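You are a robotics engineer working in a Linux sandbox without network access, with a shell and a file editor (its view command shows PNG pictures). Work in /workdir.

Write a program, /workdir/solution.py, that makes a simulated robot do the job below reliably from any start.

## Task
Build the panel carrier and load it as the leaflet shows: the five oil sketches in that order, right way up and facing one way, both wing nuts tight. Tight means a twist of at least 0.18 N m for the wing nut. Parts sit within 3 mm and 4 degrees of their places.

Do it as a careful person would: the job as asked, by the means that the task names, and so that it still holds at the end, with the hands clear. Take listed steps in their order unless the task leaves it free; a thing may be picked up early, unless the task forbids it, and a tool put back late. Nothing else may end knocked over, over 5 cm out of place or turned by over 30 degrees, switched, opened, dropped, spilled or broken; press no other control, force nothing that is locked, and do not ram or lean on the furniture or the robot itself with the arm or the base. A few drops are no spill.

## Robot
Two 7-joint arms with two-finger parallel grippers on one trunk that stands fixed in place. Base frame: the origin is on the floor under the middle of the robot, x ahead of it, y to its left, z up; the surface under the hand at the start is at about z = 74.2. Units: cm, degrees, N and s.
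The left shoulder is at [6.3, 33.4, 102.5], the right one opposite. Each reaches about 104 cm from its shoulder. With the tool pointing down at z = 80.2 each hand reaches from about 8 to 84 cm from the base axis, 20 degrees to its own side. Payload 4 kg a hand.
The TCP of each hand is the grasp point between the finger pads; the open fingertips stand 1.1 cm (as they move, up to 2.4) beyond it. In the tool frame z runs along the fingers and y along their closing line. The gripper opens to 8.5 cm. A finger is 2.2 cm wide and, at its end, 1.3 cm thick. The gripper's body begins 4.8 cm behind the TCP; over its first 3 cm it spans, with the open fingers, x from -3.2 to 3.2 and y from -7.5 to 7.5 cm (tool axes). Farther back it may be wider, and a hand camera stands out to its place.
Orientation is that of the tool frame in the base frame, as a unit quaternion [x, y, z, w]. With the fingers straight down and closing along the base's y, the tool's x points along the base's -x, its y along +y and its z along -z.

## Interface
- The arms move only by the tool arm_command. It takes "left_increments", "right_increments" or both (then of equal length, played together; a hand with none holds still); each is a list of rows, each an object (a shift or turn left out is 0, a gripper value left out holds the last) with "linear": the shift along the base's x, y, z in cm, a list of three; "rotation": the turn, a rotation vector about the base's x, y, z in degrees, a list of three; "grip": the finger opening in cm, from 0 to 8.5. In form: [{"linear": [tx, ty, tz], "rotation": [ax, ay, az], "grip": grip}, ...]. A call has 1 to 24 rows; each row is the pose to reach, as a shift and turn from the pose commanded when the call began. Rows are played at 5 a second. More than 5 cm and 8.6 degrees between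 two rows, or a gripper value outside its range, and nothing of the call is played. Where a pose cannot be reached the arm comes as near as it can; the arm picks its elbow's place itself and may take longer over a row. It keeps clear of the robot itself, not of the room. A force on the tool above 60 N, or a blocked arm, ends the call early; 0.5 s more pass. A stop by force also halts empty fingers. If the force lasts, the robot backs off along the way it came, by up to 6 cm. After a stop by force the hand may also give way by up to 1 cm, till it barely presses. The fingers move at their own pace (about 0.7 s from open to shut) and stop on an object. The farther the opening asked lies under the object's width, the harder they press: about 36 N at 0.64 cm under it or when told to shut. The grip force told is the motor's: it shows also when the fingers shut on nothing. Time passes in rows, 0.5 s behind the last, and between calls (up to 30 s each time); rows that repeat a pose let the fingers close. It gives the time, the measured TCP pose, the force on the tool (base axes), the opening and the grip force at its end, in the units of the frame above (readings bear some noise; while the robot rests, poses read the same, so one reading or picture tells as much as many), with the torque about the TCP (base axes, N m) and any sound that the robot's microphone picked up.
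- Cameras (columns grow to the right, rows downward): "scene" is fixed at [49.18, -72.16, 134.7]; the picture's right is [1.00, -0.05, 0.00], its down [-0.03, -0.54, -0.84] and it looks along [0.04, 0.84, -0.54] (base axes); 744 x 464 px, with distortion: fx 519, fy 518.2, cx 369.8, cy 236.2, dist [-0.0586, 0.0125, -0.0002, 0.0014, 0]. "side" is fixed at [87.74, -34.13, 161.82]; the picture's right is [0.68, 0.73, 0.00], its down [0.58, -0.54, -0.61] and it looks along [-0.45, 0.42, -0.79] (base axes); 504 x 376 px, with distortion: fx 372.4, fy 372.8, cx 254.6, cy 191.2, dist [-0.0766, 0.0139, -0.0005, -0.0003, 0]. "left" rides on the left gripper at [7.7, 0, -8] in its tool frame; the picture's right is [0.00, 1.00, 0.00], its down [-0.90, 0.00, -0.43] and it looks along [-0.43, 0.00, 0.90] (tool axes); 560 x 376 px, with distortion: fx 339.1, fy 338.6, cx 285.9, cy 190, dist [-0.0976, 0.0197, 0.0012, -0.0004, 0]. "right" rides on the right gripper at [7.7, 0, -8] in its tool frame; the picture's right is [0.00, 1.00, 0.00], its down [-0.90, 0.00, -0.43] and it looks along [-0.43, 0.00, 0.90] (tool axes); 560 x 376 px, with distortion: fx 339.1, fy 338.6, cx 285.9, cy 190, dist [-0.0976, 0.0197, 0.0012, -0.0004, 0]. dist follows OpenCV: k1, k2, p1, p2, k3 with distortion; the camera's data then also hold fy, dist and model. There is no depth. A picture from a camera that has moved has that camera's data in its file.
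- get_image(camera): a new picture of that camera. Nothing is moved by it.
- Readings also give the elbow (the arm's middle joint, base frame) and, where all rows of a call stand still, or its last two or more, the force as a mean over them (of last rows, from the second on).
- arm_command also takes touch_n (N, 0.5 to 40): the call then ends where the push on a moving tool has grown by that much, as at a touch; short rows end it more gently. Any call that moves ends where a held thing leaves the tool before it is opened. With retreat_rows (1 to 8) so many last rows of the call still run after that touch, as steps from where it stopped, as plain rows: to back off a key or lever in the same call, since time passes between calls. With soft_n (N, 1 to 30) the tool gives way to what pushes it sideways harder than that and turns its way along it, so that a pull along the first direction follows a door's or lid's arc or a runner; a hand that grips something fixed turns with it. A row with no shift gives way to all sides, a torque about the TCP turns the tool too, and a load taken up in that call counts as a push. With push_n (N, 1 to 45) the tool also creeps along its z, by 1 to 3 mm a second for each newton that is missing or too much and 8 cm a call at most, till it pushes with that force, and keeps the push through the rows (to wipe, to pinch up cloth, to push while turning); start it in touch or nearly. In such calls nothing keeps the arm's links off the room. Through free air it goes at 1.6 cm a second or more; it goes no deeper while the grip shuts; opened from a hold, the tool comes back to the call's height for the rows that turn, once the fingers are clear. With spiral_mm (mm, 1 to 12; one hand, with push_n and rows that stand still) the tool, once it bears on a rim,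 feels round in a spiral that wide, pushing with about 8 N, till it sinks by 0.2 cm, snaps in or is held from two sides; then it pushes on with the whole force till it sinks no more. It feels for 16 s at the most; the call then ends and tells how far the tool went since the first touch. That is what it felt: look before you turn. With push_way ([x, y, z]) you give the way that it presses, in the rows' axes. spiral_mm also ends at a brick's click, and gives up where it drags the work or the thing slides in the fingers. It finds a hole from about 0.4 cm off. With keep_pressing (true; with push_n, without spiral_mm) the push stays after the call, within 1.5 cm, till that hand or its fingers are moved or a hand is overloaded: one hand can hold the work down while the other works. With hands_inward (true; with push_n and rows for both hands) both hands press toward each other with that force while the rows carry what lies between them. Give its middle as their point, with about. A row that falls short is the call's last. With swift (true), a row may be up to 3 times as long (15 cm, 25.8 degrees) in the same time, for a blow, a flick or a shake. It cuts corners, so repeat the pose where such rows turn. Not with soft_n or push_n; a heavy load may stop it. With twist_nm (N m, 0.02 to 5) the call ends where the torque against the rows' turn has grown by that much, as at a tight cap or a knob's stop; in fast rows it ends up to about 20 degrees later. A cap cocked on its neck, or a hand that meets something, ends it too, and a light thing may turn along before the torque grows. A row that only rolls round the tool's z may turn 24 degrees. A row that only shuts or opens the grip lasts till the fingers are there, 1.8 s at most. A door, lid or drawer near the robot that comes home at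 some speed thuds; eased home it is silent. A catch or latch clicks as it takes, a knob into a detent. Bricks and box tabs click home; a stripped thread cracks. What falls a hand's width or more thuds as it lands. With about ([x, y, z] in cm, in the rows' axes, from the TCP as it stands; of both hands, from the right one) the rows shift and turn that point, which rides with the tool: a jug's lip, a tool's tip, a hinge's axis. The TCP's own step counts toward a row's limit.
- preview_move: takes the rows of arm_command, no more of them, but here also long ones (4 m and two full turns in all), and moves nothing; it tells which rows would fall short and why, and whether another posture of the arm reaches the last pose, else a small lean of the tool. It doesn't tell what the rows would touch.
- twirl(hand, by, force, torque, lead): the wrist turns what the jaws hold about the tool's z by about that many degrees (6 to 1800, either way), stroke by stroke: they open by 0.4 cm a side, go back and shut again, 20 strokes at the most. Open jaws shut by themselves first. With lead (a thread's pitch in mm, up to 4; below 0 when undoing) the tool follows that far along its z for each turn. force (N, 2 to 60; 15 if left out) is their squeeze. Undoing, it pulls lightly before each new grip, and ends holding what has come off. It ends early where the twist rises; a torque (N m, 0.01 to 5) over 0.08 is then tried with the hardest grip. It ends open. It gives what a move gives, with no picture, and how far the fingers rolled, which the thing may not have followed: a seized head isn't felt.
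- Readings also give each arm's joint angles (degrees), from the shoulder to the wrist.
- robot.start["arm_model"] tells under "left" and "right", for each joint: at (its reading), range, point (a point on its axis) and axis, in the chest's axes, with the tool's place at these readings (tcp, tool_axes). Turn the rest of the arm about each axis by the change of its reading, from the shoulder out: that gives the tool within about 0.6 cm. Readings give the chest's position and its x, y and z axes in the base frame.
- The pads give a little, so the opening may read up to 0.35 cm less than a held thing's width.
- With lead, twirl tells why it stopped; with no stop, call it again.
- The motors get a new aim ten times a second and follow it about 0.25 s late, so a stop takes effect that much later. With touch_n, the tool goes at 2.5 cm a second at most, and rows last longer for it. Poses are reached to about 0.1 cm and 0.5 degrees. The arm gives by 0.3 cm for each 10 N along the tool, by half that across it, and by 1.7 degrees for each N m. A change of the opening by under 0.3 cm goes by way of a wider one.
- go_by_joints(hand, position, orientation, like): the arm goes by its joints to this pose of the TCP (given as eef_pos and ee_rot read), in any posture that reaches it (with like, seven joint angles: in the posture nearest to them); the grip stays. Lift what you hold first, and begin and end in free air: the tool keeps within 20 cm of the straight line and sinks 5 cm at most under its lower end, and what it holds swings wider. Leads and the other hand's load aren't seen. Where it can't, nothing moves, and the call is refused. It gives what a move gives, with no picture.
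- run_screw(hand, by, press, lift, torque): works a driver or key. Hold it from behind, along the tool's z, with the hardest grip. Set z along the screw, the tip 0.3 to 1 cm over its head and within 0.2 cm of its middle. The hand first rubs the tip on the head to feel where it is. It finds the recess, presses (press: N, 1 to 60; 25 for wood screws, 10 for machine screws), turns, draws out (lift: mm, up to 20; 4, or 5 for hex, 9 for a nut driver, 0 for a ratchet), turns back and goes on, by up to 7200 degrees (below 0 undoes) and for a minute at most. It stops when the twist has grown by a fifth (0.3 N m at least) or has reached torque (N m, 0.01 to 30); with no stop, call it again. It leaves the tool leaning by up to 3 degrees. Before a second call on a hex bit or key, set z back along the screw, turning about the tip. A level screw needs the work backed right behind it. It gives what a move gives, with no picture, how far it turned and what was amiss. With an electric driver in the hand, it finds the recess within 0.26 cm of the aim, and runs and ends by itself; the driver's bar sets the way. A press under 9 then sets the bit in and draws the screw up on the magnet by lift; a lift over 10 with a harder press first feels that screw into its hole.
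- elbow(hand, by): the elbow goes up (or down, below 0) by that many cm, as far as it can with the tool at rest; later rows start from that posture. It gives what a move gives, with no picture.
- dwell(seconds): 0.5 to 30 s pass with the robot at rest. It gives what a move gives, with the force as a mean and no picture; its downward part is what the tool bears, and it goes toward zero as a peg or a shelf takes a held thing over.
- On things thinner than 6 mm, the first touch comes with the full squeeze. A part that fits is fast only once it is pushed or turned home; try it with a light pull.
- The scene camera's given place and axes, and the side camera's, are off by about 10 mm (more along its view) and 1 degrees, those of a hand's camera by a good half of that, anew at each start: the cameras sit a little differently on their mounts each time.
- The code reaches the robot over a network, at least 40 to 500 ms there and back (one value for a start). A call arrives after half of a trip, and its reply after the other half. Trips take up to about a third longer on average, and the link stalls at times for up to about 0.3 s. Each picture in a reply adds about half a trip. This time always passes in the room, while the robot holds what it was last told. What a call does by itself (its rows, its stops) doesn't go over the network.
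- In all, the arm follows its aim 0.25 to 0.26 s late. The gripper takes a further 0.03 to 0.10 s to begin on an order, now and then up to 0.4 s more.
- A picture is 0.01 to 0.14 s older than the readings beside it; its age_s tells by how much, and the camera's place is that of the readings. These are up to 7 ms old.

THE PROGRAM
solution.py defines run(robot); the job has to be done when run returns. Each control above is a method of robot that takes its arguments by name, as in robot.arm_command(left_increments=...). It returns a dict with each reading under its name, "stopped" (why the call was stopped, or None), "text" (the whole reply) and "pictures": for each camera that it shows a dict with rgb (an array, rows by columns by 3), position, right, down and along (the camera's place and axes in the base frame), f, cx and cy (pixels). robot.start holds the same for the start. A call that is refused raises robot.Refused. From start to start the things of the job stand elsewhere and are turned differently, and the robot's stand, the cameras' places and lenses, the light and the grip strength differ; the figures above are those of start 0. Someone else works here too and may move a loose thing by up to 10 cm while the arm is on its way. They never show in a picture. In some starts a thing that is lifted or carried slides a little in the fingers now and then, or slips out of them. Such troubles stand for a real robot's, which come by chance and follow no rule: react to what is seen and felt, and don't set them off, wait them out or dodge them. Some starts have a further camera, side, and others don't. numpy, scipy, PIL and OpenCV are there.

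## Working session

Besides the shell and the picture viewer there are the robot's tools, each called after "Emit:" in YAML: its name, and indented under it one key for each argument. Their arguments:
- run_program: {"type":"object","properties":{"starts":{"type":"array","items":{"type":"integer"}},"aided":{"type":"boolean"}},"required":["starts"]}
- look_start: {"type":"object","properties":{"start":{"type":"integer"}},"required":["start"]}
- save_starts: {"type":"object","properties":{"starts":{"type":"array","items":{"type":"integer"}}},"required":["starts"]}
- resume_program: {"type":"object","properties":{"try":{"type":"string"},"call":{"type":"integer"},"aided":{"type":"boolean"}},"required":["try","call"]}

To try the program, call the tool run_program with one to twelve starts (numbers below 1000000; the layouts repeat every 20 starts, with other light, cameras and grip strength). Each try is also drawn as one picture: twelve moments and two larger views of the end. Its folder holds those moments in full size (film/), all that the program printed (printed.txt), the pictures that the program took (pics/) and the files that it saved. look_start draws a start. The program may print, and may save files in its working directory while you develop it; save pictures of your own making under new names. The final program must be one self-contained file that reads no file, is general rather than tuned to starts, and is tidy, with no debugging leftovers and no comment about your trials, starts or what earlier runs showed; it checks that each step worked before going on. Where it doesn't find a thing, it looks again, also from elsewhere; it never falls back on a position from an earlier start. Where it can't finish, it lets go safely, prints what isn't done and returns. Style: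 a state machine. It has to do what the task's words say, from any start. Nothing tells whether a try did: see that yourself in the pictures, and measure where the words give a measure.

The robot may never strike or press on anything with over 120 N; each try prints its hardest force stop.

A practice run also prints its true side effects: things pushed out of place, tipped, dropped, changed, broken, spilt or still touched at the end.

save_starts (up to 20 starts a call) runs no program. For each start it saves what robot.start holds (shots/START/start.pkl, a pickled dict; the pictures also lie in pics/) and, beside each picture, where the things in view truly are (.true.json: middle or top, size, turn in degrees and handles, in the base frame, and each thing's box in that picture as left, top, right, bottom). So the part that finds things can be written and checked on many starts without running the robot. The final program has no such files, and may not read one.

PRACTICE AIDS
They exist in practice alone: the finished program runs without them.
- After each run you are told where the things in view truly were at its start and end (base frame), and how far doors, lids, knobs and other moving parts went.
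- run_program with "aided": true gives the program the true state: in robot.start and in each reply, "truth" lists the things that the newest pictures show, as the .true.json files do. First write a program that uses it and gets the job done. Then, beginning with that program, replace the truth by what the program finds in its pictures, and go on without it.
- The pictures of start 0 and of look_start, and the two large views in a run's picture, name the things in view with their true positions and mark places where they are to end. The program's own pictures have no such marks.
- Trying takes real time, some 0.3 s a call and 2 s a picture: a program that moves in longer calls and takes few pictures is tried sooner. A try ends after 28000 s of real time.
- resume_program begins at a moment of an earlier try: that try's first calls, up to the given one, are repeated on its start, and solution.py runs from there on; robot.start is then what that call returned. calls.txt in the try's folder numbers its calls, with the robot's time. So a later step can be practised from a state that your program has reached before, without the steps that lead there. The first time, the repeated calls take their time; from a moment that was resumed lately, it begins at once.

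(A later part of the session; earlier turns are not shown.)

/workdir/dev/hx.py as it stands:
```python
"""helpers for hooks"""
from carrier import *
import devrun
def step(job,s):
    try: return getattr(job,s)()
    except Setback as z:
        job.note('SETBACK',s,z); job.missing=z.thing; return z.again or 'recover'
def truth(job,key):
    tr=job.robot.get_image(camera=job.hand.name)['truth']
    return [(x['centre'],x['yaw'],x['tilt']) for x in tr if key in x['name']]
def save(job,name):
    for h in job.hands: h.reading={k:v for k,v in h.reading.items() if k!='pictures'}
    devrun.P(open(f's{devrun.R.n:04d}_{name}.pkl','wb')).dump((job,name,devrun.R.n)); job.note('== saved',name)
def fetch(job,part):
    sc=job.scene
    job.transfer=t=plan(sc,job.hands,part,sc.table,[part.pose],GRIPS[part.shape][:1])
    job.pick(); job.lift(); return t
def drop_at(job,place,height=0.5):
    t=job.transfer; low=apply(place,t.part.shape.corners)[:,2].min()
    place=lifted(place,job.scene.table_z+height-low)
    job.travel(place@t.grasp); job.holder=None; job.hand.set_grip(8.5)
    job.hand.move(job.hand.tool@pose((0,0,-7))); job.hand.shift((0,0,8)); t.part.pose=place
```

```bash
cd /workdir; sed -n 190,400p src/f_plan.py
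```

```text
def free_seats(scene, part):
    """The places in the carrier that are open to a part, each as a list of poses that are equally right."""
    if part.shape is BOARD:
        seats = [[upright((side * (ROD_X + BORE_Y), 0, HOUSING_Z), side * 90)] for side in (-1, 1)]
    elif part.shape is NUT:
        seats = [[upright((side * ROD_X, 0, NUT_SEAT_Z), yaw) for yaw in range(0, 360, 10)] for side in (-1, 1)]
    elif part.shape is HANDLE:
        seats = [[upright((0, 0, HOUSING_Z + BOARD_TOP), yaw) for yaw in (0, 180)]]
    else:
        seats = [[pose((0, (2 - scene.order.index(part.colour)) * GROOVE_PITCH, DECK_Z))]]
    filled = [other.pose for other in scene.carrier if other.shape is part.shape]
    return [poses for poses in seats if all(distance(scene.base.pose @ poses[0], place) > 1 for place in filled)]


def plan_fitting(scene, hands, parts):
    """The transfer of one of these like parts into the carrier that leaves the other one easy too, or None."""
    pairings = [[plan(scene, hands, part, seats) for part, seats in zip(parts, order)]
                for order in itertools.permutations(free_seats(scene, parts[0]))]
    return cheapest(min(pairings, key=lambda pairing: sum(option.cost if option else 1000 for option in pairing)))


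# ---------------------------------------------------------------- getting a part out of an awkward place

def footing(shape, grip, grasp):
    """How a part so held is set down on a spot, or None.

    It is set upright, or tipped so little that it rights itself. A nut that cannot be is left to fall on its side.
    """
    start = FLIP if shape is BOARD and grasp[2, 3] < shape.middle[2] else np.eye(4)
    back = -(start @ grasp)[:3, 2]
    for tip in [*range(0, 1 if shape is BOARD else 31, 2), *range(120, 151 if shape is NUT else 0, 10)]:
        place = pose(turn=tip * unit(np.cross(back, UP))) @ start
        place = lifted(place, -apply(place, shape.corners)[:, 2].min())
        if abs(angle_between(back, UP) - tip) < 69 and apply(place @ grasp, grip.hand_shape.corners)[:, 2].min() > -0.1:
            return place
    return None


def fetchings(scene, hands, part):
    """The ways to take a part and to set it down, as transfers whose seat is their footing."""
    for grip in GRIPS[part.shape]:
        for hand, (grasp, cost) in itertools.product(hands, grip.grasps):
            option = Transfer(part, hand, grip, grasp, scene.table, np.eye(4))
            option.cost = cost + option.take_cost(scene)
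            option.seat = footing(part.shape, grip, grasp) if option.cost < math.inf else None
            if option.seat is not None:
                option.cost += 0 if stands(part.shape, option.seat, 45) else 20
                yield option


def is_handy(scene, hands, part, place):
    """Whether a part that rests at a place could with ease be fitted or, if it does not stand there, be stood up."""
    with scene.supposing(part, right_way_up(part.shape, place), astray=not stands(part.shape, place)):
        if not part.astray:
            options = [plan_fitting(scene, hands, [part])]
        else:
            options = itertools.chain([plan_hoist(scene, hands, part)], fetchings(scene, hands, part))
        return any(option and option.cost < 9 for option in options)


def free_spots(scene, part):
    """Upright poses on the table with room round the part, the nearest first."""
    terrain = Terrain(scene, part)
    roomy = (terrain.room > part.shape.radius + 2) & (terrain.inset > part.shape.radius + 3)
    points = terrain.plan.points(scene.table_z)[::4, ::4][roomy[::4, ::4]]
    for point in sorted(points, key=lambda point: np.linalg.norm(point - part.middle)):
        for yaw in range(0, 360, 30):
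            yield upright(point, yaw)


def plan_relay(scene, hands, part):
    """A transfer of the part to a spot on the table where it is handy, or None."""
    ways = sorted(fetchings(scene, hands, part), key=lambda way: way.cost)[:6]
    for spot in itertools.islice(free_spots(scene, part), 1500 if ways else 0):
        relays = [Transfer(part, way.hand, way.grip, way.grasp, scene.table, spot @ way.seat) for way in ways]
        for relay, way in zip(relays, ways):
            relay.cost = way.cost + relay.put_cost(scene)
        relay = cheapest(relays)
        if relay and relay.cost < ways[0].cost + 12:
            if is_handy(scene, hands, part, settled(part.shape, relay.seat, scene.table_z)):
                return relay
    return None


SHUT_HAND = Shape(hand_solids(0.0), spacing=0.7)
NIP, NIP_LEAN, SWIVEL, ARMS_APART = np.array([0.0, 9.0, 1.5]), 15.0, 65.0, 22.0


class Hoist:
    """Standing a flat board up: a corner of each hand's shut fingers nips a side of it near one end, so lightly that
    the board swivels between them, and they swing that end up over the other. At the last they turn with it.

    hinge: on the table, with x along the edge that stays there and y along the board; tilt: the hands' about that x.
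    """

    def __init__(self, scene, hands, board, hinge, tilt):
        self.board, self.hinge, self.tilt = board, hinge, tilt
        self.goal = right_way_up(BOARD, hinge @ pose(turn=(90, 0, 0)) @ inverse(hinge) @ board.pose)
        self.cost, self.grasps = 0.0 if scene.room(BOARD, self.goal, board) > 0.5 else math.inf, []
        for hand in hands:
            if self.cost < math.inf:
                cost, grasp = self._easiest_grasp(scene, hand)
                self.cost += cost
                self.grasps.append(grasp)
        for nip in self.nips(3):
            if self.cost < math.inf:
                right, left = (hand.limb(nip @ grasp) for hand, grasp in zip(hands, self.grasps))
                gap = cKDTree(right).query(left)[0].min()
                self.cost += max(0.0, ARMS_APART + 3 - gap) * 2 if gap > ARMS_APART else math.inf

    def outward(self, hand):
        return self.hinge[:3, 0] * np.sign(self.hinge[1, 0]) * hand.side

    def nips(self, count):
        """The poses of the point between the nips, on an arc that closes in a little to keep the foot on the table."""
        return [self.hinge @ pose(apply(pose(turn=(angle, 0, 0)), NIP - (0, 0.4 * angle / 90, 0)),
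                                  (self.tilt + max(0, angle - SWIVEL), 0, 0)) for angle in np.linspace(0, 90, count)]

    def _easiest_grasp(self, scene, hand):
        side, nips, options = np.sign(self.outward(hand) @ self.hinge[:3, 0]), self.nips(4), []
        for yaw in range(45, 360, 90):
            tool = pose(turn=(0, side * NIP_LEAN, 0)) @ pointing_down((0, 0, 0), yaw)
            tips = apply(tool, np.vstack(fingers(0)[::3]))
            grasp = pose((side * BOARD.high[0], 0, 0) - tips[np.argmin(side * tips[:, 0])]) @ tool
            if apply(nips[0] @ grasp, SHUT_HAND.corners)[:, 2].min() > scene.table_z + 0.1:
                crowding = max(0.0, 3 - (side * apply(grasp, SHUT_HAND.corners)[:, 0]).min())
                options.append((2 * crowding + np.mean([strain(hand, nip @ grasp) for nip in nips]), grasp))
        for cost, grasp in sorted((option for option in options if option[0] < math.inf), key=lambda option: option[0]):
            tools = [pose(self.outward(hand)) @ nip @ grasp for nip in nips]
            cost += cramp(scene, SHUT_HAND, tools + [lifted(tools[0], 6)], self.board)
            if cost < math.inf:
                return cost, grasp
        return math.inf, None


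def plan_hoist(scene, hands, board):
    """The easiest hoist of a board that lies flat on the table, across the robot's front. Else None."""
    if board.shape is not BOARD or board.middle[2] > scene.table_z + BOARD.high[1] + 0.15 or abs(board.pose[1, 0]) < 0.5:
        return None
    hinges = [scene.level(pose(board.middle) @ upright((0, 0, 0), yaw_of(board.pose) + yaw)) @ pose((0, -BOARD_TOP / 2, 0))
              for yaw in (0, 180)]
    return cheapest(Hoist(scene, hands, board, hinge, tilt) for hinge in hinges for tilt in (-28, -12, 4, 18))


class Drag:
    """Sliding a part over the table under a hand's fingertips. tools: where they touch it, and their way from there."""

    def __init__(self, part, hand, opening, tools, goal):
        self.part, self.hand, self.opening, self.tools, self.goal = part, hand, opening, tools, goal


def pressings(scene, hands, part, opening):
    """The ways to set a hand's fingertips on top of a part, as (hand, tool), the easiest first."""
    plan = Plan(part.middle[:2] - 3, part.middle[:2] + 3.1, 0.25)
    tops = relief(part.shape.at(part.pose), plan.xy, 0)[1]
    best = np.unravel_index(np.argmax(tops - 0.3 * np.linalg.norm(plan.xy - part.middle[:2], axis=2)), tops.shape)
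    shape, options = Shape(hand_solids(opening), spacing=0.7), []
    for hand, yaw, pitch in itertools.product(hands, range(0, 360, 30), (0, 20, -20, -35)):
        tool = pointing_down((*plan.xy[best], tops[best]), yaw, pitch) @ pose(-fingertip(opening) * UP)
        slope = abs(tool[:3, 1] @ part.pose[:3, 1]) if opening else 0
        cost = max(strain(hand, lifted(tool, height)) for height in (0, LIFT)) + abs(pitch) / 5 + 20 * slope
        if cost < math.inf:
            options.append((cost + cramp(scene, shape, corridor(tool, False), part), hand, tool))
    return [(hand, tool) for cost, hand, tool in sorted(options, key=lambda option: option[0]) if cost < math.inf]


def plan_drag(scene, hands, part):
    """A drag of the part, by the freest way, to a place where it can be taken or stood up. Else None."""
    opening = 7.5 if part.shape in (BOARD, SKETCH) else 0.0
    terrain, start, flat = Terrain(scene, part), part.middle, settled(part.shape, part.pose, scene.table_z)
    if part.shape is NUT and tilt_of(flat) > 170:
        flat = settled(NUT, flat @ turned(np.eye(4), NUT.middle, (60, 0, 0)), scene.table_z)
    sink = apply(flat, part.shape.middle)[2] - start[2]
    ways = pressings(scene, hands, part, opening)
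    for hand, tool in ways[:2] + [way for way in ways if way[0] is not ways[0][0]][:1]:
        toll = sum(terrain.depth(terrain.blocked(solids, start)) for solids in (
            part.shape.at(flat), part.shape.at(part.pose), [apply(tool, solid) for solid in hand_solids(opening)]))
        wrists = terrain.plan.points(start[2]) + (apply(tool, -WRIST_BACK * UP) - start - hand.shoulder)
        stretch = np.linalg.norm(wrists, axis=2)
        toll += np.maximum(5 - terrain.inset, 0) + np.maximum(np.maximum(stretch - EASY_REACH, NEAR_REACH - stretch), 0)
        roomy = (terrain.room > part.shape.radius + 2) & (terrain.inset > part.shape.radius + 2) & (toll == 0)
        for route in itertools.islice(terrain.routes(start, 1 + 20 * toll, roomy), 40):
            for turn in (0, 20, -20, 40, -40, 60, -60, 80, -80):
                goal, end = (turned(pose((*route[-1], 0)) @ place, (*(start[:2] + route[-1]), 0), turn * UP)
                             for place in (flat, lifted(tool, sink)))
                if strain(hand, end) > 6 or abs(hand.twist(tool) + turn - hand.twist(end)) > 90:
                    continue
                if np.linalg.norm(route[-1]) + abs(turn) / 10 > 2 and is_handy(scene, hands, part, goal):
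                    tools = [pose((*shift, 0)) @ tool for shift in route]
                    # The part follows a turn only while it slides, so it is also led round in small circles.
                    tools += [pose((math.sin(angle * np.pi / 10), 1 - math.cos(angle * np.pi / 10), 0))
                              @ turned(tools[-1], apply(goal, part.shape.middle), angle * UP)
                              for angle in np.linspace(0, turn, 1 + 6 * abs(turn) // 20)]
                    return Drag(part, hand, opening, tools, goal)
    return None
```

```bash
cd /workdir; sed -n 1,380p src/g_job.py
```

```text
# ---------------------------------------------------------------- the job

ORDER = ('purple', 'blue', 'green', 'yellow', 'red')
# (point on the table, twist, pitch, distance) for the left hand; the right one takes the mirror image.
SURVEY = [((54, 14), 40, -3, 47), ((44, 30), 100, -25, 44), ((46, 14), 140, 5, 32), ((50, 16), 180, -25, 45),
          ((44, 26), 220, 0, 32), ((46, 6), 260, -25, 44), ((52, 24), 320, -10, 36)]
PARKED = np.array([32.0, 55.0, 110.0])
# Sketches and the handle go in one end first; ENDS is how far their ends lie from their middle.
ENDS = {SKETCH: 7.5, HANDLE: ROD_X}
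SWING = 0.26
FINGER_END = 2.1
SOCKET, SOCKET_TIPS, SOCKET_LAG = 1.2, 1.45, 21.0
TIGHT = 0.26
MOST_SETBACKS, MOST_RESCUES = 10, 10


class Setback(Exception):
    """A step did not work out. thing: what has to be looked for again; again: the state to go on with at once."""

    def __init__(self, reason, thing=None, again=None):
        super().__init__(reason)
        self.thing, self.again = thing, again


class Job:
    """The state machine: each state is a method that returns the name of the next one."""

    def __init__(self, robot):
        self.robot = robot
        self.hands = [Hand(robot, name) for name in ('right', 'left')]
        self.scene = Scene(74.2)
        self.scene.order = ORDER
        self.hand, self.holder, self.transfer = self.hands[0], None, None
        self.tight, self.strokes = [], 0
        self.missing, self.manoeuvre = None, None
        self.setbacks = self.rescues = self.surveys = 0

    def run(self, state='survey'):
        while state:
            try:
                state = getattr(self, state)()
            except (Setback, self.robot.Refused) as trouble:
                print(f'{state}: {trouble}')
                self.note('SETBACK', state, trouble)
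                self.missing = getattr(trouble, 'thing', None)
                self.setbacks += 1
                after = {'give_up': 'finish', 'finish': None}
                onward = getattr(trouble, 'again', None) or 'recover'
                state = after.get(state, onward if self.setbacks <= MOST_SETBACKS else 'give_up')

    # ------------------------------------------------------------ moving about

    @property
    def held(self):
        """The part in the hand that is in use, as a list of one or none."""
        return [self.transfer.part] if self.hand is self.holder else []

    def other(self, hand):
        return self.hands[hand is self.hands[0]]

    def use(self, hand):
        """Gets the other hand out of this one's way."""
        self.park(self.other(hand))
        self.hand = hand

    def park(self, hand):
        position = PARKED * (1, hand.side, 1)
        if np.linalg.norm(hand.tool[:3, 3] - position) > 3:
            self.hand = hand
            self.travel(pointing_down(position, hand.bearing(position) + np.clip(hand.wrist, 90, 270)))

    def load(self):
        """The held part's solids, in the tool's frame."""
        return [apply(inverse(self.transfer.grasp), solid) for part in self.held for solid in part.shape.solids]

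    def overhead(self, tool):
        """The pose over this one at which the hand and its load clear everything on the table."""
        scene, corners = self.scene, np.vstack(hand_solids(self.hand.opening) + self.load())
        tops = [apply(thing.pose, thing.shape.corners)[:, 2].max() for thing in scene.others(scene.leaflet, *self.held)]
        level = max(tops + [scene.table_z + ROD_TOP]) + 2.0 + sum(6.0 if part.astray else 2.0 for part in self.held)
        for _ in range(2):
            tool = self.hand.within_reach(lifted(tool, max(0.0, level - apply(tool, corners)[:, 2].min())))
        return tool

    def go(self, target, **options):
        self.expect_arrival(self.hand.move(target, **options))

    def expect_arrival(self, stopped):
        self.expect_held()
        if stopped:
            raise Setback(f'a move was stopped: {stopped}')

    def gripping(self):
        return -0.3 < self.transfer.hand.opening - self.transfer.grip.width < 0.2

    def expect_held(self):
        if self.held and not self.gripping():
            self.note('LOST', self.transfer.held_pose(), self.hand.opening, self.hand.reading['stopped'])
            part = self.transfer.part
            part.pose, part.astray = self.transfer.held_pose(), True
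            raise Setback(f'the {part.name} left the fingers', part)

    def rise(self):
        top = self.overhead(self.hand.tool)
        if top[2, 3] > self.hand.tool[2, 3] + 0.2:
            self.go(top, rest=0)

    def travel(self, target, grip=None):
        """Goes up, across and, feeling for anything in the way, down to a pose."""
        self.rise()
        self.hand.unwind(165 if self.held else 140)
        top = self.overhead(target)
        high_enough = top[2, 3] < target[2, 3] + 0.2
        stopped = self.hand.move(top, grip=grip, rest=2 if high_enough else 0)
        if stopped == FELL_SHORT:
            self.rise()
            self.hand.unwind(140)
            stopped = self.hand.move(top, grip=grip, rest=2)
        self.expect_arrival(stopped)
        if not high_enough:
            self.go(target, step=1.0, rest=2, touch_n=8)

    # ------------------------------------------------------------ looking

    def look_from(self, target, twist, pitch, span):
        hand = self.hand
        self.travel(self.overhead(hand.viewpoint(target, hand.bearing(target) + twist, pitch, span)))
        return self.view()

    def look_round(self, target):
        """Pictures of a place from four sides, each as slanting as the arm allows."""
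        hand, views = self.hand, []
        for twist in sorted((55, 135, 225, 305), reverse=bool(hand.wrist > 180)):
            pitches = [pitch for pitch in (8, 0, -8, -16)
                       if strain(hand, hand.viewpoint(target, hand.bearing(target) + twist, pitch, 36)) < 4]
            views.append(self.look_from(target, twist, max(pitches, default=-20), 36))
        return views

    def view(self):
        """A picture by the hand in use, in which its load is known to hide things."""
        view = self.hand.view()
        if self.held:
            self.follow_slide(view)
        view.fingers = Solids(view.fingers.solids + self.load())
        return view

    def see_loose(self, part, views):
        fit = (self.scene.fit_resting if part.astray else self.scene.fit_loose)(part, part.pose, views)
        self.note('loose', part.name, inverse(part.pose) @ fit.pose, fit.support, fit.cross_support)
        if fit.support < LEAST_SUPPORT - 0.1 * part.astray:
            raise Setback(f'the {part.name} is not where it was', part)
        part.pose = fit.pose

    def see_carrier(self, views):
        scene = self.scene
        fit = scene.fit_carrier(scene.base.pose, views, *self.held)
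        self.note('carrier', inverse(scene.base.pose) @ fit.pose, fit.support, fit.cross_support)
        if fit.support < LEAST_SUPPORT - 0.08:
            raise Setback('the carrier is not where it was', scene.base)
        scene.move_carrier(fit.pose)

    def fit_held(self, view, freedom, reach, slide=np.eye(4), **options):
        """Fits the held part, which may have moved about the point between the pads."""
        transfer = self.transfer
        pads = transfer.pads()
        guess = transfer.held_pose() @ pose(pads) @ slide @ pose(-pads)
        return fit_edges(alone(transfer.part.shape), guess, [view], freedom, reach=reach, pivot=pads, **options)

    def measure_held(self):
        """Measures where along its length the part is held."""
        transfer = self.transfer
        fit = self.fit_held(self.hand.view(), (0.1, 0.1, 0.01, 0.1, 0.05, 0.1), 9, colour=transfer.part.colour)
        change = inverse(transfer.held_pose()) @ fit.pose
        self.note('held', change, fit.support, fit.cross_support)
        transfer.grasp = pose((-change[0, 3], 0, 0)) @ transfer.grasp

    def follow_slide(self, view):
        """Sees how far the part has slid down in the fingers. A sketch shows edge on, so its slide has to be felt."""
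        transfer, part = self.transfer, self.transfer.part
        if part.colour:
            return
        freedom = (0.01, 0.01, 0.3, 1.0 if part.shape is HANDLE else 0.03, 0.05, 0.03)
        deepest = transfer.overlap() - 0.3
        drops = [0.0, *np.arange(0.35, deepest, 0.35), *np.arange(-0.35, transfer.overlap() - transfer.full_overlap, -0.35)]
        fits = [self.fit_held(view, freedom, 6, pose(-drop * UP)) for drop in drops]
        fit = max(fits, key=lambda fit: fit.support + fit.cross_support / 2 + 0.05 * (fit is fits[0]))
        drop = transfer.held_pose()[2, 3] - fit.pose[2, 3]
        self.note('slide', inverse(transfer.held_pose()) @ fit.pose, fit.support, fit.cross_support)
        if fit.support < 0.25:
            raise Setback(f'the {part.name} has moved in the fingers', again='put_back')
        transfer.grasp = inverse(fit.pose if abs(drop) > 0.2 else lifted(fit.pose, drop)) @ self.hand.tool

    # ------------------------------------------------------------ states: finding things

    def survey(self):
        """Looks over the whole table with both hands, each time from slightly different places."""
        scene, views, heights = self.scene, [], []
        offset = apply(upright((0, 0, 0), 140 * self.surveys), (5 * (self.surveys > 0), 0, 0))
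        self.surveys += 1
        for hand in self.hands:
            self.use(hand)
            stops = [((x, y * hand.side, scene.table_z) + offset, 180 + hand.side * (twist - 180), pitch, span)
                     for (x, y), twist, pitch, span in SURVEY]
            stops.sort(key=lambda stop: stop[1], reverse=bool(hand.wrist > 180))
            own = [self.look_from(*stop) for stop in stops]
            views += own
            if not hand.eye.calibrated:
                result = calibrate(hand.eye, own, scene.table_z)
                self.note('calibration', hand.name, result)
                if not result:
                    raise Setback(f'the {hand.name} camera saw too little of the table')
                heights.append(result[0])
                hand.eye.calibrated = True
        if heights:
            scene.table_z = float(np.mean(heights))
        scene.outline = table_outline(views, scene.table_z)
        if not scene.search_carrier(views):
            raise Setback('the base was not found')
        scene.search_loose([thing for thing in scene.loose() if not thing.astray], views)
        self.note('found', *[(t.name, t.pose) for t in scene.things])
        sketches = [thing for thing in scene.others() if thing.colour]
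        for thing in scene.loose():
            if thing.pose is None and thing.colour and sketches:
                thing.pose, thing.lost = sketches[0].pose, True
            elif thing.pose is None or thing.lost:
                if thing is scene.leaflet or not scene.find(thing, views, TABLE):
                    raise Setback(f'the {thing.name} was not found')
                thing.lost = True
        return 'choose'

    def search(self):
        """Looks round the place where the missing thing was last seen, also at what it may have knocked."""
        scene, thing = self.scene, self.missing
        centre = np.r_[thing.middle[:2], scene.table_z + 4]
        region = centre[:2] - 25, centre[:2] + 25
        if thing is scene.base:
            if not scene.search_carrier(self.look_round(centre), region, *self.held):
                raise Setback('the carrier was not found nearby', thing if self.held else None)
            return 'carry' if self.held else 'choose'
        self.use(min(self.hands, key=lambda hand: np.linalg.norm(hand.shoulder - centre)))
        views = self.look_round(centre)
        scene.review(views, centre)
        if not scene.find(thing, views, region):
            raise Setback(f'the {thing.name} was not found nearby', again='survey')
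        thing.lost = thing.astray and np.linalg.norm(thing.middle[:2] - centre[:2]) > 9
        self.note('search', thing.name, thing.pose, thing.middle, 'astray' * thing.astray, 'far' * bool(thing.lost))
        return 'choose'

    # ------------------------------------------------------------ states: fitting a part

    def choose(self):
        scene = self.scene
        if any(nut in scene.carrier and nut not in self.tight for nut in scene.nuts):
            return 'straddle'
        self.missing = next((thing for thing in scene.loose() if thing.lost), None)
        if self.missing:
            return 'search'
        parts = next_parts(scene)
        if not parts:
            return 'finish'
        if parts[0].colour == ORDER[0]:
            self.choose_front()
        fallen = [part for part in parts if part.astray and not part.colour]
        in_the_way = any(gap_between(part.shape, part.pose, other) < 0.3 for part in fallen for other in scene.carrier)
        ready = [part for part in parts if part not in fallen and not in_the_way]
        self.transfer = plan_fitting(scene, self.hands, ready) if ready else None
        return 'pick' if self.transfer else 'rescue'

    def choose_front(self):
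        """Either long side of the empty carrier can be its front; takes the one that is easier to load."""
        scene = self.scene
        fronts = [scene.base.pose, scene.base.pose @ HALF_TURN]
        costs = []
        for scene.base.pose in fronts:
            plans = [plan_fitting(scene, self.hands, [sketch]) for sketch in scene.sketches.values()]
            costs.append(sum(option.cost if option else 1000 for option in plans))
        scene.base.pose = fronts[np.argmin(costs)]

    def pick(self):
        transfer = self.transfer
        hand, part, grip = transfer.hand, transfer.part, transfer.grip
        self.note('transfer', part.name, hand.name, part.pose, transfer.seat, transfer.grasp, transfer.cost)
        self.use(hand)
        over = BACK_OFF if transfer.slanting else transfer.overlap() + 1.5
        in_stand = part.colour and not part.astray
        before = pose(part.pose[:3, :3] @ (0, -9 if in_stand else 0, 0))
        self.travel(hand.within_reach(before @ lifted(transfer.take(over), 7)), grip.opening)
        views = [self.view()]
        self.see_loose(part, views)
        self.note('facing', part.colour and self.scene.facing(part, part.pose, views))
        if in_stand and self.scene.facing(part, part.pose, views) < 0:
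            part.pose = part.pose @ HALF_TURN
            raise Setback(f'the {part.name} faces the other way', again='choose')
        self.travel(transfer.take(over))
        views.append(self.view())
        self.see_loose(part, views[1:])
        self.see_loose(part, views)
        self.go(transfer.take(over - 0.8), rest=0)
        blocked = hand.move(transfer.take(), step=0.5, touch_n=4)
        if not blocked:
            hand.set_grip(0)
        self.note('gripped', blocked, hand.opening, hand.reading[hand.name + '_grasp_force'], inverse(transfer.take()) @ hand.tool)
        if blocked or not self.gripping():
            self.scene.failed_takes.append(transfer.take())
            hand.set_grip(grip.opening)
            hand.move(transfer.take(over), step=1.0, touch_n=8)
            raise Setback(f'the fingers did not get hold of the {part.name}', part)
        self.holder = hand
        # The pads square the part up; only what lies in their plane is kept of the tool's error.
        error = inverse(transfer.take()) @ hand.tool
        transfer.grasp = transfer.grasp @ pose(error[:3, 3] * (1, 0, 1), turn_of(error) * (0, 1, 0))
        if transfer.fitting:
            self.measure_held()
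        return 'lift'

    def lift(self):
        """Draws the part straight up from its place, unless something else comes up with it."""
        transfer, hand, start = self.transfer, self.hand, self.hand.tool
        caught = hand.shift(LIFT * UP, step=0.5, rest=0, touch_n=7 if transfer.part.shape is BOARD else 3)
        self.note('lifted', caught, hand.force, hand.reading[hand.name + '_grasp_force'])
        self.expect_held()
        if caught:
            hand.move(start, step=0.5, touch_n=8)
            hand.set_grip(transfer.grip.opening)
            raise Setback(f'the {transfer.part.name} is caught', transfer.part)
        return 'carry' if transfer.fitting else 'set_down'

    def carry(self):
        """Takes the part over its seat, looking at it and at the carrier from two places."""
        transfer, views = self.transfer, []
        for shift in transfer.grip.looks:
            hover = transfer.put(transfer.entry + max(2.0, transfer.overlap() + 0.4 if transfer.part.colour else 0))
            hover = pose(pointing_down((0, 0, 0), lean_and_yaw(hover)[1])[:3, :2] @ shift) @ hover
            if views:
                self.go(hover, step=1.0, rest=2, touch_n=8)
            else:
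                self.travel(self.overhead(hover))
            views.append(self.view())
            self.see_carrier(views)
        return {BOARD: 'thread_board', SKETCH: 'gauge', HANDLE: 'gauge', NUT: 'start_nut'}[transfer.part.shape]

    def gauge(self):
        """Touches a board's top or a rod with each end of the part, to learn how it has slid and turned in the fingers."""
        transfer, hand = self.transfer, self.hand
        rest_x, rest_y = (ROD_X + BORE_Y, -GROOVE_PITCH / 2) if transfer.part.colour else (ROD_X, 0)
        top = transfer.host.pose @ transfer.seat @ pose((0, rest_y, transfer.entry))
        reach, leading, touches = ENDS[SKETCH], transfer.leading_end(), []

        def heights(values):
            grasp = transfer.slid(*values)
            return [apply(inverse(top) @ tool @ inverse(grasp), corner)[2] for tool, corner in touches]

        drop, doubt = 0.0, transfer.overlap() + 0.8
        for end, step in ((leading, 0.2), (-leading, 0.12)):
            corner = np.array([end * reach, 0, 0])
            tool = top @ pose((end * rest_x, 0, drop), (0, end * 8, 0)) @ pose(-corner) @ transfer.grasp
            self.go(lifted(tool, doubt), touch_n=4)
            touched = hand.move(lifted(tool, -1.9), step=step, touch_n=1.5)
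            self.expect_held()
            if not touched:
                raise Setback(f'the {transfer.part.name} hangs askew in the fingers', again='put_back')
            touches.append((hand.tool, corner))
            drop, doubt = heights((0, 0))[0], 1.9
            self.go(lifted(hand.tool, 2), rest=0)
        self.note('gauge', np.array(heights((0, 0))), least_squares(heights, (0, 0)).x)
        transfer.grasp = transfer.slid(*least_squares(heights, (0, 0)).x)
        self.go(transfer.put(transfer.entry + 1.0))
        self.measure_held()
        return 'insert'

    def line_up(self):
        """Brings the part just over its way in."""
        transfer = self.transfer
        for _ in range(3):
            self.hand.move(transfer.put(transfer.entry + 0.25), touch_n=3)
            error = transfer.misfit()
            self.note('align', error, self.hand.reading['stopped'])
            if np.abs(error[:2, 3]).max() < 0.06 and np.abs(turn_of(error)).max() < 0.4:
```

```bash
cd /workdir; sed -n 380,720p src/g_job.py
```

```text
            if np.abs(error[:2, 3]).max() < 0.06 and np.abs(turn_of(error)).max() < 0.4:
                break

    def lower(self, by, step, touch):
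        """Lowers the held part until it touches. Returns how far it then is over its seat."""
        stopped = self.hand.shift((0, 0, -by), step=step, touch_n=touch)
        self.note('lower', stopped, self.transfer.misfit(), self.hand.force, self.hand.torque)
        self.expect_held()
        return self.transfer.misfit()[2, 3]

    def feel_round(self, push, width):
        self.hand.play([self.hand.tool] * 4, push_n=push, spiral_mm=width, push_way=[0, 0, -1])
        self.note('spiral', self.hand.reading['stopped'], self.transfer.misfit(), self.hand.force)
        self.expect_held()
        return self.transfer.misfit()[2, 3]

    def thread_board(self):
        """Sets the board's bore on its rod."""
        transfer = self.transfer
        for _ in range(3):
            self.line_up()
            if self.lower(1.2, 0.15, 2) < transfer.entry - 0.5 or self.feel_round(6, 3) < transfer.entry - 0.5:
                return 'seat'
        raise Setback('the board did not go on its rod')

    def insert(self):
        """Eases a part in, one end after the other: each end sinks slowly while it swings to and fro over its way in."""
        transfer, hand = self.transfer, self.hand
        reach, entry = ENDS[transfer.part.shape], transfer.host.pose @ lifted(transfer.seat, transfer.entry)
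        inward = -transfer.leading_end()
        corner = pose((-inward * reach, 0, 0))

        def tool(first, second):
            """The first end at this (inward, across, up) from its way in, and the second at this (across, up)."""
            turn = inward * np.degrees([0, first[2] - second[1], second[0] - first[1]]) / (2 * reach)
            return entry @ corner @ pose(np.multiply(first, (inward, 1, 1)), turn) @ inverse(corner) @ transfer.grasp

        share = np.linspace(0, 1, 22)
        width = SWING * np.minimum(1, 4 * (1 - share))
        along, across, sinking = width * np.sin(10 * np.pi * share), width * np.sin(6 * np.pi * share), 0.1 - 0.65 * share
        if transfer.part.colour:
            # The first corner is kept clear of its groove's floor, and then drawn toward it to free the other.
            first, second = np.full_like(share, 0.28), np.full_like(share, -0.12)
        else:
            first, second = 0.6 * along, 0.3 * along
        stopped = hand.play([tool((first[0], 0, 0.2), (0, 1.2))] * 4, touch_n=4)
        free = hand.force[2]
        for poses in ([tool((x, y, z), (y, z + 1.0)) for x, y, z in zip(first, across, sinking)],
                      [tool((x, 0, -0.65), (y, z)) for x, y, z in zip(second, across, sinking)]):
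            stopped = stopped or hand.play(poses + poses[-1:] * 2, touch_n=12)
            self.note('stage', stopped, inverse(entry) @ transfer.held_pose(), hand.force @ entry[:3, :3], hand.torque @ entry[:3, :3], hand.force[2] - free)
            self.expect_held()
            if stopped:
                raise Setback(f'the {transfer.part.name} met something')
            if hand.force[2] - free > 1.8:
                raise Setback(f'an end of the {transfer.part.name} did not go in')
        return 'seat'

    def seat(self):
        """Slides the part down into its seat; a board that stands on the housing's rim is wiggled in.

        A sketch is let go a little earlier, since only the fingers' ends fit between it and its neighbour.
        """
        transfer, hand = self.transfer, self.hand
        for attempt in range(7 if transfer.part.shape is BOARD else 3):
            height = transfer.misfit()[2, 3]
            if attempt and transfer.part.shape is BOARD and height < 1:
                wiggle = [upright((0, 0.15 * math.sin(4 * angle), 0), (1 + attempt) * math.sin(angle))
                          for angle in np.linspace(0, 2 * np.pi, 22)]
                seat = lifted(transfer.host.pose @ transfer.seat, height)
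                hand.play([seat @ step @ transfer.grasp for step in wiggle], push_n=5, push_way=[0, 0, -1])
                self.note('wiggle', hand.reading['stopped'], transfer.misfit(), hand.force)
                self.go(transfer.put(transfer.misfit()[2, 3] + 0.3))
            elif attempt:
                self.go(transfer.put(height + 0.2))
            short = transfer.overlap() - FINGER_END if transfer.part.colour else -0.7
            height = self.lower(transfer.misfit()[2, 3] - short, 0.4, 3.5 + 2 * min(attempt, 2))
            if height > max(short, 0) + 0.25:
                self.view()
                height = transfer.misfit()[2, 3]
            if height < -0.55 and not transfer.part.colour:
                raise Setback(f'the {transfer.part.name} met no seat', self.scene.base)
            if height < max(short, 0) + 0.25:
                return 'release'
        raise Setback(f'the {transfer.part.name} did not go home')

    def release(self):
        scene, transfer = self.scene, self.transfer
        part = transfer.part
        self.hand.set_grip(0.9 if part.colour else transfer.grip.opening)
        self.holder = None
        part.pose, part.lost = right_way_up(part.shape, transfer.host.pose @ transfer.seat), not transfer.fitting
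        if not transfer.fitting:
            self.go(self.hand.tool @ pose(-BACK_OFF * UP), step=1.0)
            return 'choose'
        scene.carrier.append(part)
        self.go(lifted(self.hand.tool, transfer.overlap() + 3), step=1.0, rest=2)
        return 'check'

    def check(self):
        """Sees that the part sits in its seat."""
        scene, part = self.scene, self.transfer.part
        for twist in (None, 130, 230):
            views = [self.look_from(part.pose[:3, 3], twist, -15, 36) if twist else self.view()]
            fit = fit_edges(alone(part.shape), part.pose, views, IN_CARRIER, scene.others(part), colour=part.colour)
            self.note('check', part.name, inverse(part.pose) @ fit.pose, fit.support, fit.cross_support)
            if fit.support > LEAST_SUPPORT:
                self.setbacks = self.rescues = 0
                self.see_carrier(views)
                return 'choose'
        scene.carrier.remove(part)
        part.astray = True
        raise Setback(f'the {part.name} is not in its seat', part)

    # ------------------------------------------------------------ states: parts that cannot be fitted from where they are

    def rescue(self):
        """Finds a way to get a fallen or ill-placed part to stand where it can be fitted from."""
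        scene, hands = self.scene, self.hands
        part = max(next_parts(scene), key=lambda part: (part.astray, part.middle[2]))
        self.rescues += 1
        if self.rescues > MOST_RESCUES:
            return 'give_up'
        self.transfer = None if part.colour else plan_relay(scene, hands, part)
        if self.transfer:
            return 'pick'
        for state, planner in (('hoist', plan_hoist), ('drag', plan_drag)):
            self.manoeuvre = planner(scene, hands, part)
            if self.manoeuvre:
                return state
        raise Setback(f'no way was found to get at the {part.name}', part)

    def set_down(self):
        """Stands the part on its spot outside the carrier."""
        transfer = self.transfer
        self.travel(transfer.put(transfer.entry + 5))
        self.lower(transfer.misfit()[2, 3] + 1.5, 0.25, 3)
        if transfer.part.colour and not transfer.part.astray:
            self.feel_round(6, 3)
        return 'release'

    def drag(self):
        """Slides the part over the table under the fingertips."""
        drag = self.manoeuvre
        hand, part, first = drag.hand, drag.part, drag.tools[0]
        self.note('drag', part.name, hand.name, first, drag.tools[-1], len(drag.tools))
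        self.use(hand)
        self.travel(lifted(first, 3), drag.opening)
        if not hand.move(lifted(first, -0.8), step=0.3, touch_n=3):
            raise Setback(f'the fingers did not meet the {part.name}', part)
        tools = [first] * 4 + drag.tools
        for k in range(0, len(tools), ROWS_PER_CALL):
            level = hand.tool[2, 3] - first[2, 3]
            poses = [lifted(tool, level) for tool in tools[k:k + ROWS_PER_CALL]]
            stopped = hand.play(poses + poses[-1:], push_n=4 if part.shape is NUT else 8, push_way=[0, 0, -1])
            self.note('dragged', stopped, hand.tool, hand.force)
            if stopped not in (None, FELL_SHORT):
                break
        part.pose, part.lost, part.astray = drag.goal, True, True
        hand.shift(3 * UP, step=1.0)
        return 'choose'

    def hoist(self):
        """Nips a flat board between both hands and swings it upright."""
        hoist = self.manoeuvre
        board, nips = hoist.board, hoist.nips(19)
        self.note('hoist', hoist.hinge, hoist.tilt, hoist.cost, *[nips[0] @ grasp for grasp in hoist.grasps])
        self.use(self.hands[0])
        board.lost = True
        for self.hand, grasp in zip(self.hands, hoist.grasps):
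            tool = pose(0.8 * hoist.outward(self.hand)) @ nips[0] @ grasp
            self.travel(lifted(tool, 3), 0)
            self.go(tool, step=0.5, touch_n=4)
        for poses in (nips[:1] * 14, nips[1:10], nips[10:] + nips[-1:] * 3):
            if self.squeeze(poses) or any(hand.force @ hoist.outward(hand) < 1 for hand in self.hands):
                break
        else:
            board.pose = hoist.goal
        for self.hand in self.hands:
            self.hand.shift(1.2 * hoist.outward(self.hand), step=0.4)
        self.park(self.hands[0])
        self.hand = self.hands[1]
        return 'choose'

    def squeeze(self, poses):
        """Takes the point between the nips through some poses, with both hands pressing inward. Returns why it was stopped."""
        right = self.hands[0].tool
        nips = [hand.tool @ inverse(grasp) for hand, grasp in zip(self.hands, self.manoeuvre.grasps)]
        here = pose((nips[1] - nips[0])[:3, 3] / 2) @ nips[0]
        rows = increments(here, poses)
        reading = self.robot.arm_command(left_increments=rows, right_increments=rows, push_n=3.2, hands_inward=True,
                                         about=(here - right)[:3, 3].tolist())
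        for hand in self.hands:
            hand.reading = reading
        self.note('squeeze', reading['stopped'], *[(inverse(poses[-1]) @ hand.tool @ inverse(grasp), hand.force) for hand, grasp in zip(self.hands, self.manoeuvre.grasps)])
        return reading['stopped']

    # ------------------------------------------------------------ states: the wing nuts

    def start_nut(self):
        """Gives the nut its first half turn on the rod, and tries it with a light pull."""
        scene, transfer, hand = self.scene, self.transfer, self.hand
        self.line_up()
        if self.lower(1.1, 0.12, 2) < transfer.entry - 0.6:
            raise Setback('the nut missed the rod', scene.base)
        if self.setbacks:
            self.feel_round(5, 2)
        axis = pose(transfer.held_pose()[:3, 3])
        hand.play([axis @ upright((0, 0, 0), -8 * k) @ inverse(axis) @ hand.tool for k in range(1, 24)],
                  push_n=4, push_way=[0, 0, -1])
        self.note('turned', hand.reading['stopped'], transfer.misfit(), hand.force, hand.torque)
        held = hand.shift((0, 0, 0.8), step=0.1, touch_n=2.5)
        self.note('pull', held, transfer.misfit(), hand.force)
        if not (held and self.gripping()):
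            raise Setback('the nut did not take the thread')
        transfer.part.pose = scene.base.pose @ transfer.seat @ upright((0, 0, transfer.entry - 0.15), yaw_of(transfer.misfit()))
        scene.carrier.append(transfer.part)
        self.holder = None
        self.setbacks = self.rescues = self.strokes = 0
        hand.set_grip(transfer.grip.opening)
        return 'straddle'

    def loose_nut(self):
        return next(nut for nut in self.scene.nuts if nut in self.scene.carrier and nut not in self.tight)

    def socket_pose(self, nut, height=0.0, turn=0.0):
        """The tool's pose with the fingers on both sides of the wings, and room in the wrist for a stroke."""
        tool = lifted(nut.pose, height + SOCKET_TIPS + fingertip(SOCKET)) @ pointing_down((0, 0, 0), turn)
        return tool if 160 < self.hand.twist(tool) <= 340 else tool @ HALF_TURN

    def straddle(self):
        """Looks at the carrier and brings the open fingers down over the nut's wings."""
        hand, nut = self.transfer.hand, self.loose_nut()
        self.use(hand)
        if distance(hand.tool, nut.pose) > 1:
            self.travel(self.socket_pose(nut, 1.5), 2.4)
        else:
            self.go(lifted(hand.tool, 1.6), grip=2.4, rest=0)
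            self.go(self.socket_pose(nut, 1.5), rest=2)
        self.see_carrier([self.view()])
        for turn in (0, 60, -60):
            self.go(self.socket_pose(nut, 1.4, turn))
            if not hand.move(self.socket_pose(nut, 0, turn), step=0.35, touch_n=3):
                hand.set_grip(SOCKET)
                return 'stroke'
            self.go(lifted(hand.tool, 1.0), rest=0)
        raise Setback('the fingers did not get over the wings', self.scene.base)

    def stroke(self):
        """Turns the nut by half a turn, or until it resists."""
        hand, nut = self.hand, self.loose_nut()
        end = max(hand.twist(hand.tool) - 180 - SOCKET_LAG, 40)
        while (left := hand.twist(hand.tool) - end) > 5:
            stopped = hand.roll(-left, 20 if self.strokes < 7 else 9, twist_nm=0.12)
            self.note('stroke', self.strokes, stopped, inverse(nut.pose) @ hand.tool, hand.force, hand.torque, hand.opening)
            if (stopped or abs(hand.torque[2]) > 0.1) and self.tighten():
                self.tight.append(nut)
                break
        self.strokes += 1
        sunk = min(THREAD_PITCH / 2, nut.pose[2, 3] - self.scene.table_z - NUT_SEAT_Z)
        nut.pose = upright(nut.pose[:3, 3] - sunk * UP, lean_and_yaw(hand.tool)[1] + SOCKET_LAG)
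        if nut in self.tight:
            self.go(hand.tool, grip=2.4)
            self.go(lifted(hand.tool, 3), step=1.0)
            self.setbacks = 0
            return 'choose'
        if self.strokes > 40:
            raise Setback('the nut does not come tight')
        if self.strokes % 4 == 0:
            return 'straddle'
        hand.roll(SOCKET_LAG / 3, 8)
        self.go(lifted(hand.tool, 1.4), rest=0)
        hand.roll(hand.twist(self.socket_pose(nut)) - hand.twist(hand.tool), 22)
        self.go(self.socket_pose(nut, 1.3), rest=0)
        return 'straddle' if hand.move(self.socket_pose(nut), step=0.35, touch_n=3) else 'stroke'

    def tighten(self):
        """Turns on in small steps while the nut resists. Returns whether the twist reached the mark twice."""
        hand, twists = self.hand, []
        while hand.twist(hand.tool) > 15:
            step = 1.5 if twists and twists[-1] > TIGHT else 4
            hand.play([hand.tool @ upright((0, 0, 0), step)] * 3)
            twists.append(abs(hand.torque[2]))
            self.note('step', hand.twist(hand.tool), hand.force, hand.torque, hand.opening)
            if len(twists) > 1 and (min(twists[-2:]) > TIGHT or max(twists[-2:]) < 0.08):
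                return twists[-1] > TIGHT
        return False

    # ------------------------------------------------------------ states: trouble, and the end

    def back_out(self):
        """Lifts the hand clear: with its part if it still holds one, else with the fingers open."""
        transfer = self.transfer
        if self.holder and self.gripping():
            self.use(self.holder)
            if transfer.misfit()[2, 3] < transfer.entry + 1 and distance(transfer.held_pose(), transfer.put()) < 4:
                self.hand.shift((0, 0, transfer.entry + 1 - transfer.misfit()[2, 3]), step=0.5, touch_n=12)
        else:
            self.holder = None
            if transfer and self.hand.opening < transfer.grip.opening:
                self.hand.set_grip(transfer.grip.opening)
        self.rise()

    def recover(self):
        """Backs out of whatever went wrong, and has the scene or the held part looked at again."""
        self.back_out()
        if self.missing:
            self.missing.lost = self.missing is not self.scene.base
            return 'search'
        if not self.held:
            return 'survey'
        self.transfer.failures += 1
        return 'carry' if self.transfer.fitting and self.transfer.failures < 3 else 'put_back'

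    def put_back(self):
        """Returns the held part to where it was taken, so that it can be gripped afresh."""
        self.back_out()
        if not self.held:
            return 'survey'
        self.transfer.host, self.transfer.seat = self.scene.table, self.transfer.part.pose
        return 'set_down'

    def give_up(self):
        if self.put_back() == 'set_down':
            self.set_down()
            self.release()
        return 'finish'

    def finish(self):
        scene = self.scene
        undone = [f'{part.name} not fitted' for part in scene.sought if part not in scene.carrier + [scene.leaflet]]
        undone += ['nut not tight' for nut in scene.nuts if nut in scene.carrier and nut not in self.tight]
        print('Not done: ' + ', '.join(undone) if undone else 'The carrier is built and loaded, and both nuts are tight.')
        for hand in sorted(self.hands, key=lambda hand: hand is not self.hand):
            self.park(hand)


def run(robot):
    Job(robot).run()
```

```bash
cd /workdir; cat dev/t8.py; cat dev/h_cyc.py; cat dev/devrun.py; ls runs/056* | head; cat dev/ed.py
```

```text
"""offline planning of rescues on the 20 layouts"""
from plan1 import *
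import random, time, sys
def layout(i):
    sc,hands=mk(i); x=min(t.pose[0,3] for t in sc.others())-12
    sc.outline=np.array([(x,-55,74.2),(90,-55,74.2),(90,55,74.2),(x,55,74.2)],float); return sc,hands
def fit_all(sc,hands,until):
    while (parts:=next_parts(sc))[0].shape is not until:
        p=parts[0]; p.pose=sc.base.pose@free_seats(sc,p)[0][0]; sc.carrier.append(p)
def fall(sc,part,rnd,down):
    while True:
        s=rnd.uniform(0.1,1); c=part.pose[:3,3]*(1-s)+s*sc.base.pose[:3,3]+np.array([rnd.gauss(0,6),rnd.gauss(0,6),0])
        R=pose(turn=(0,0,rnd.uniform(0,360)))@pose(turn=angle_between(down,-UP)*unit(np.cross(down,-UP)))
        place=settled(part.shape,pose(c)@R@pose(-part.shape.middle),74.2)
        if sc.room(part.shape,place,part)>0.05 and c[0]>sc.outline[0,0]+2: part.pose=place; part.astray=tilt_of(place)>5; return
def solve(sc,hands,part):
    out=[]
    for _ in range(5):
        t0=time.time()
        if not part.astray and (t:=plan_fitting(sc,hands,[part])): out.append('fit'); return out
        if t:=plan_relay(sc,hands,part):
            out.append(f'relay g{GRIPS[part.shape].index(t.grip)} {t.hand.name[0]} c{t.cost:.0f} d{distance(t.seat,part.pose):.0f} {time.time()-t0:.0f}s'); part.pose=right_way_up(part.shape,settled(part.shape,t.seat,74.2)); part.astray=not stands(part.shape,part.pose); continue
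        if h:=plan_hoist(sc,hands,part):
            out.append(f'hoist c{h.cost:.0f} {time.time()-t0:.0f}s'); part.pose=h.goal; part.astray=False; continue
        if d:=plan_drag(sc,hands,part):
            ter=Terrain(sc,part); dep=ter.depth(ter.blocked(part.shape.at(part.pose),part.middle))
            worst=max(dep[ter.plan.index(part.middle+t[:3,3]-d.tools[0][:3,3])] for t in d.tools)
            out.append(f'drag {d.hand.name[0]} {len(d.tools)}st dep{worst:.1f} to {apply(d.goal,part.shape.middle)[:2].round()} {time.time()-t0:.0f}s'); part.pose=d.goal; part.astray=not stands(part.shape,d.goal); continue
        out.append(f'NONE {time.time()-t0:.0f}s'); return out
    return out+['LOOP']
if __name__=='__main__':
    kind=sys.argv[1]
    for i in map(int,sys.argv[2:]):
        rnd=random.Random(i); sc,hands=layout(i%20)
        shape,down={'board':(BOARD,(0,1,0)),'nut':(NUT,(0,.887,.462)),'dnut':(NUT,(0,1e-6,1)),'unut':(NUT,(0,0,-1)),'handle':(HANDLE,(0,.953,.302)),'uhandle':(HANDLE,(0,0,-1)),'uboard':(BOARD,(0,0,-1))}[kind]
        fit_all(sc,hands,shape); part=rnd.choice(next_parts(sc)); fall(sc,part,rnd,np.array(down,float))
        rest=[p for p in next_parts(sc) if p is not part]
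        if rest and all(gap_between(part.shape,part.pose,o)>0.3 for o in sc.carrier) and (t:=plan_fitting(sc,hands,rest)): t.part.pose=sc.base.pose@t.seat; sc.carrier.append(t.part)
        print(i,part.middle[:2].round(),f'room{sc.room(part.shape,part.pose,part):.1f}',' | '.join(solve(sc,hands,part)),flush=True)
"""practice hook: lets a part go on each carry, and has it recovered, again and again"""
from hx import *
import random, time, carrier
LIMIT=700
def hook(job,state,kinds=('nut',)):
    job.survey(); sc=job.scene; rnd=random.Random(int(sc.base.pose[0,3]*3)); t0=time.time()
    cur=[0]; parts={'nut':sc.nuts[:1],'handle':[sc.handle],'board':sc.boards[:1]}
    carrier.next_parts=lambda s: parts[kinds[cur[0]//2%len(kinds)]]
    def carry(s):
        t=s.transfer; h=t.hand; cur[0]+=1; s.setbacks=s.rescues=0
        s.note('RECOVERED',t.part.name)
        s.rise(); path=h.path(s.overhead(t.put(t.entry+2)),3.0,8)
        path=path[:max(1,int(len(path)*rnd.uniform(0.02,0.25)))]
        for k in range(0,len(path),20): h.play(path[k:k+20])
        h.move(h.tool@pose(turn=(rnd.uniform(-14,14),rnd.uniform(-14,14),0))); h.set_grip(t.grip.width+0.5); s.robot.dwell(seconds=1); h.set_grip(0)
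        s.note('INJECTED',t.part.name,t.held_pose(),truth(s,t.part.name)); s.expect_held()
    Job.carry=carry
    for name in('choose','recover'):
        def w(f): return lambda s: None if time.time()-t0>LIMIT else f(s)
        setattr(Job,name,w(getattr(Job,name)))
    job.run('choose')
"""Development wrapper: logs, counts calls and pickles the job at each state."""
import json, sys, pickle, os, time, traceback
sys.path.insert(0,'/workdir')
import carrier as C
import numpy as np
_play=C.Hand.play
def play(self,poses,*a,**k):
    r=_play(self,poses,*a,**k)
    if r=='fell short' and 'push_n' not in k: note(None,'FELL SHORT',poses[-1],self.tool,self.stretch(poses[-1]),self.twist(poses[-1]),self.reading[self.name+'_joint angles'],self.reading['text'][-250:])
    return r
C.Hand.play=play
np.set_printoptions(precision=2,suppress=True,linewidth=220)
class Counting:
    def __init__(s,robot,n=0): s._r=robot; s.n=n; s.start=robot.start; s.Refused=robot.Refused; s.t=0; s.pics=0
    def __getattr__(s,k):
        f=getattr(s._r,k)
        def g(**kw):
            r=f(**kw); s.n+=1; s.t=r.get('t',s.t); s.pics+=k=='get_image'
            if k=='get_image' and isinstance(r.get('truth'),list): open('truth.jsonl','a').write(json.dumps([s.n,s.pics,r['truth']])+'\n')
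            return r
        return g
    def __reduce__(s): return (int,(0,))
def fmt(w):
    if isinstance(w,np.ndarray) and w.shape==(4,4): return '['+' '.join(f'{v:.2f}' for v in w[:3,3])+' | '+' '.join(f'{v:.1f}' for v in C.turn_of(w))+']'
    if isinstance(w,float): return f'{w:.2f}'
    if isinstance(w,tuple): return '('+' '.join(map(fmt,w))+')'
    return str(w)
SURVEYS=3; LOG=None; R=None; T0=time.time()
def note(self,*w):
    print(f'{R.n} p{R.pics}',*map(fmt,w),file=LOG,flush=True)
C.Job.note=note; C.Scene.note=lambda s,*w: note(s,*w) if LOG else None
def shape_names(): return {id(v):k for k,v in vars(C).items() if isinstance(v,C.Shape)}
class P(pickle.Pickler):
    def persistent_id(s,o): return shape_names().get(id(o)) if isinstance(o,C.Shape) else None
class U(pickle.Unpickler):
    def persistent_load(s,k): return getattr(C,k)
def load(f):
    r=U(open(f,'rb')).load(); sc=r[0].scene
    for t in sc.things+[sc.table]: t.__dict__.setdefault('astray',False); t.__dict__.setdefault('lost',False)
    sc.__dict__.setdefault('failed_takes',[]); r[0].__dict__.setdefault('rescues',0)
    if getattr(sc,'outline',None) is None:
        x=min(sc.base.pose[0,3]-9,30); sc.outline=np.array([(x,-55,sc.table_z),(85,-55,sc.table_z),(85,55,sc.table_z),(x,55,sc.table_z)],float)
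    return r
STATES='rescue drag hoist gauge put_back thread_board lift survey read_leaflet search choose pick carry insert seat release check set_down start_nut straddle stroke recover give_up finish inspect'.split()
def main(robot,resume=None,hook=None):
    global LOG,R
    LOG=open('log.txt','w'); R=Counting(robot); state='survey'
    if resume:
        job,state,R.n=min((load(f) for f in resume.split(',')),key=lambda e:sum(np.linalg.norm(h.tool[:3,3]-robot.start.get(h.name+'_eef_pos',h.tool[:3,3])) for h in e[0].hands)); job.robot=R
        for h in job.hands:
            h.robot=R
            if 'left_eef_pos' in robot.start:
                old=h.tool; h.reading=robot.start; note(job,'resume diff',C.inverse(old)@h.tool)
    else: job=C.Job(R)
    for name in [n for n in STATES if hasattr(C.Job,n)]:
        def wrap(f,name=name):
            def g(self):
                for h in self.hands: h.reading={k:v for k,v in h.reading.items() if k!='pictures'}
                P(open(f's{R.n:04d}_{name}.pkl','wb')).dump((self,name,R.n))
                note(self,'==',name,f't={R.t:.0f} real={time.time()-T0:.0f}')
                return f(self)
            return g
        setattr(C.Job,name,wrap(getattr(C.Job,name)))
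    _s=C.Job.survey
    def survey(self):
        if self.surveys>=SURVEYS: print('dev stop'); return None
        return _s(self)
    C.Job.survey=survey
    try:
        if hook: hook(job,state)
        else: job.run(state)
    except Exception:
        traceback.print_exc(file=LOG); LOG.flush()
    note(job,'== end',f't={R.t:.0f} real={time.time()-T0:.0f}')
runs/056_start15:
calls.txt
film
film.png
log.txt
pics
printed.txt
s0000_survey.pkl
s0030_choose.pkl
s0030_pick.pkl
def sub(f,a,b,cnt=1):
    f='/workdir/src/'+f; s=open(f).read(); assert s.count(a)>=1,(f,a[:60]); open(f,'w').write(s.replace(a,b,cnt))
def between(f,a,b,new):
    f='/workdir/src/'+f; s=open(f).read(); i=s.index(a); j=s.index(b,i); open(f,'w').write(s[:i]+new+s[j:])
```

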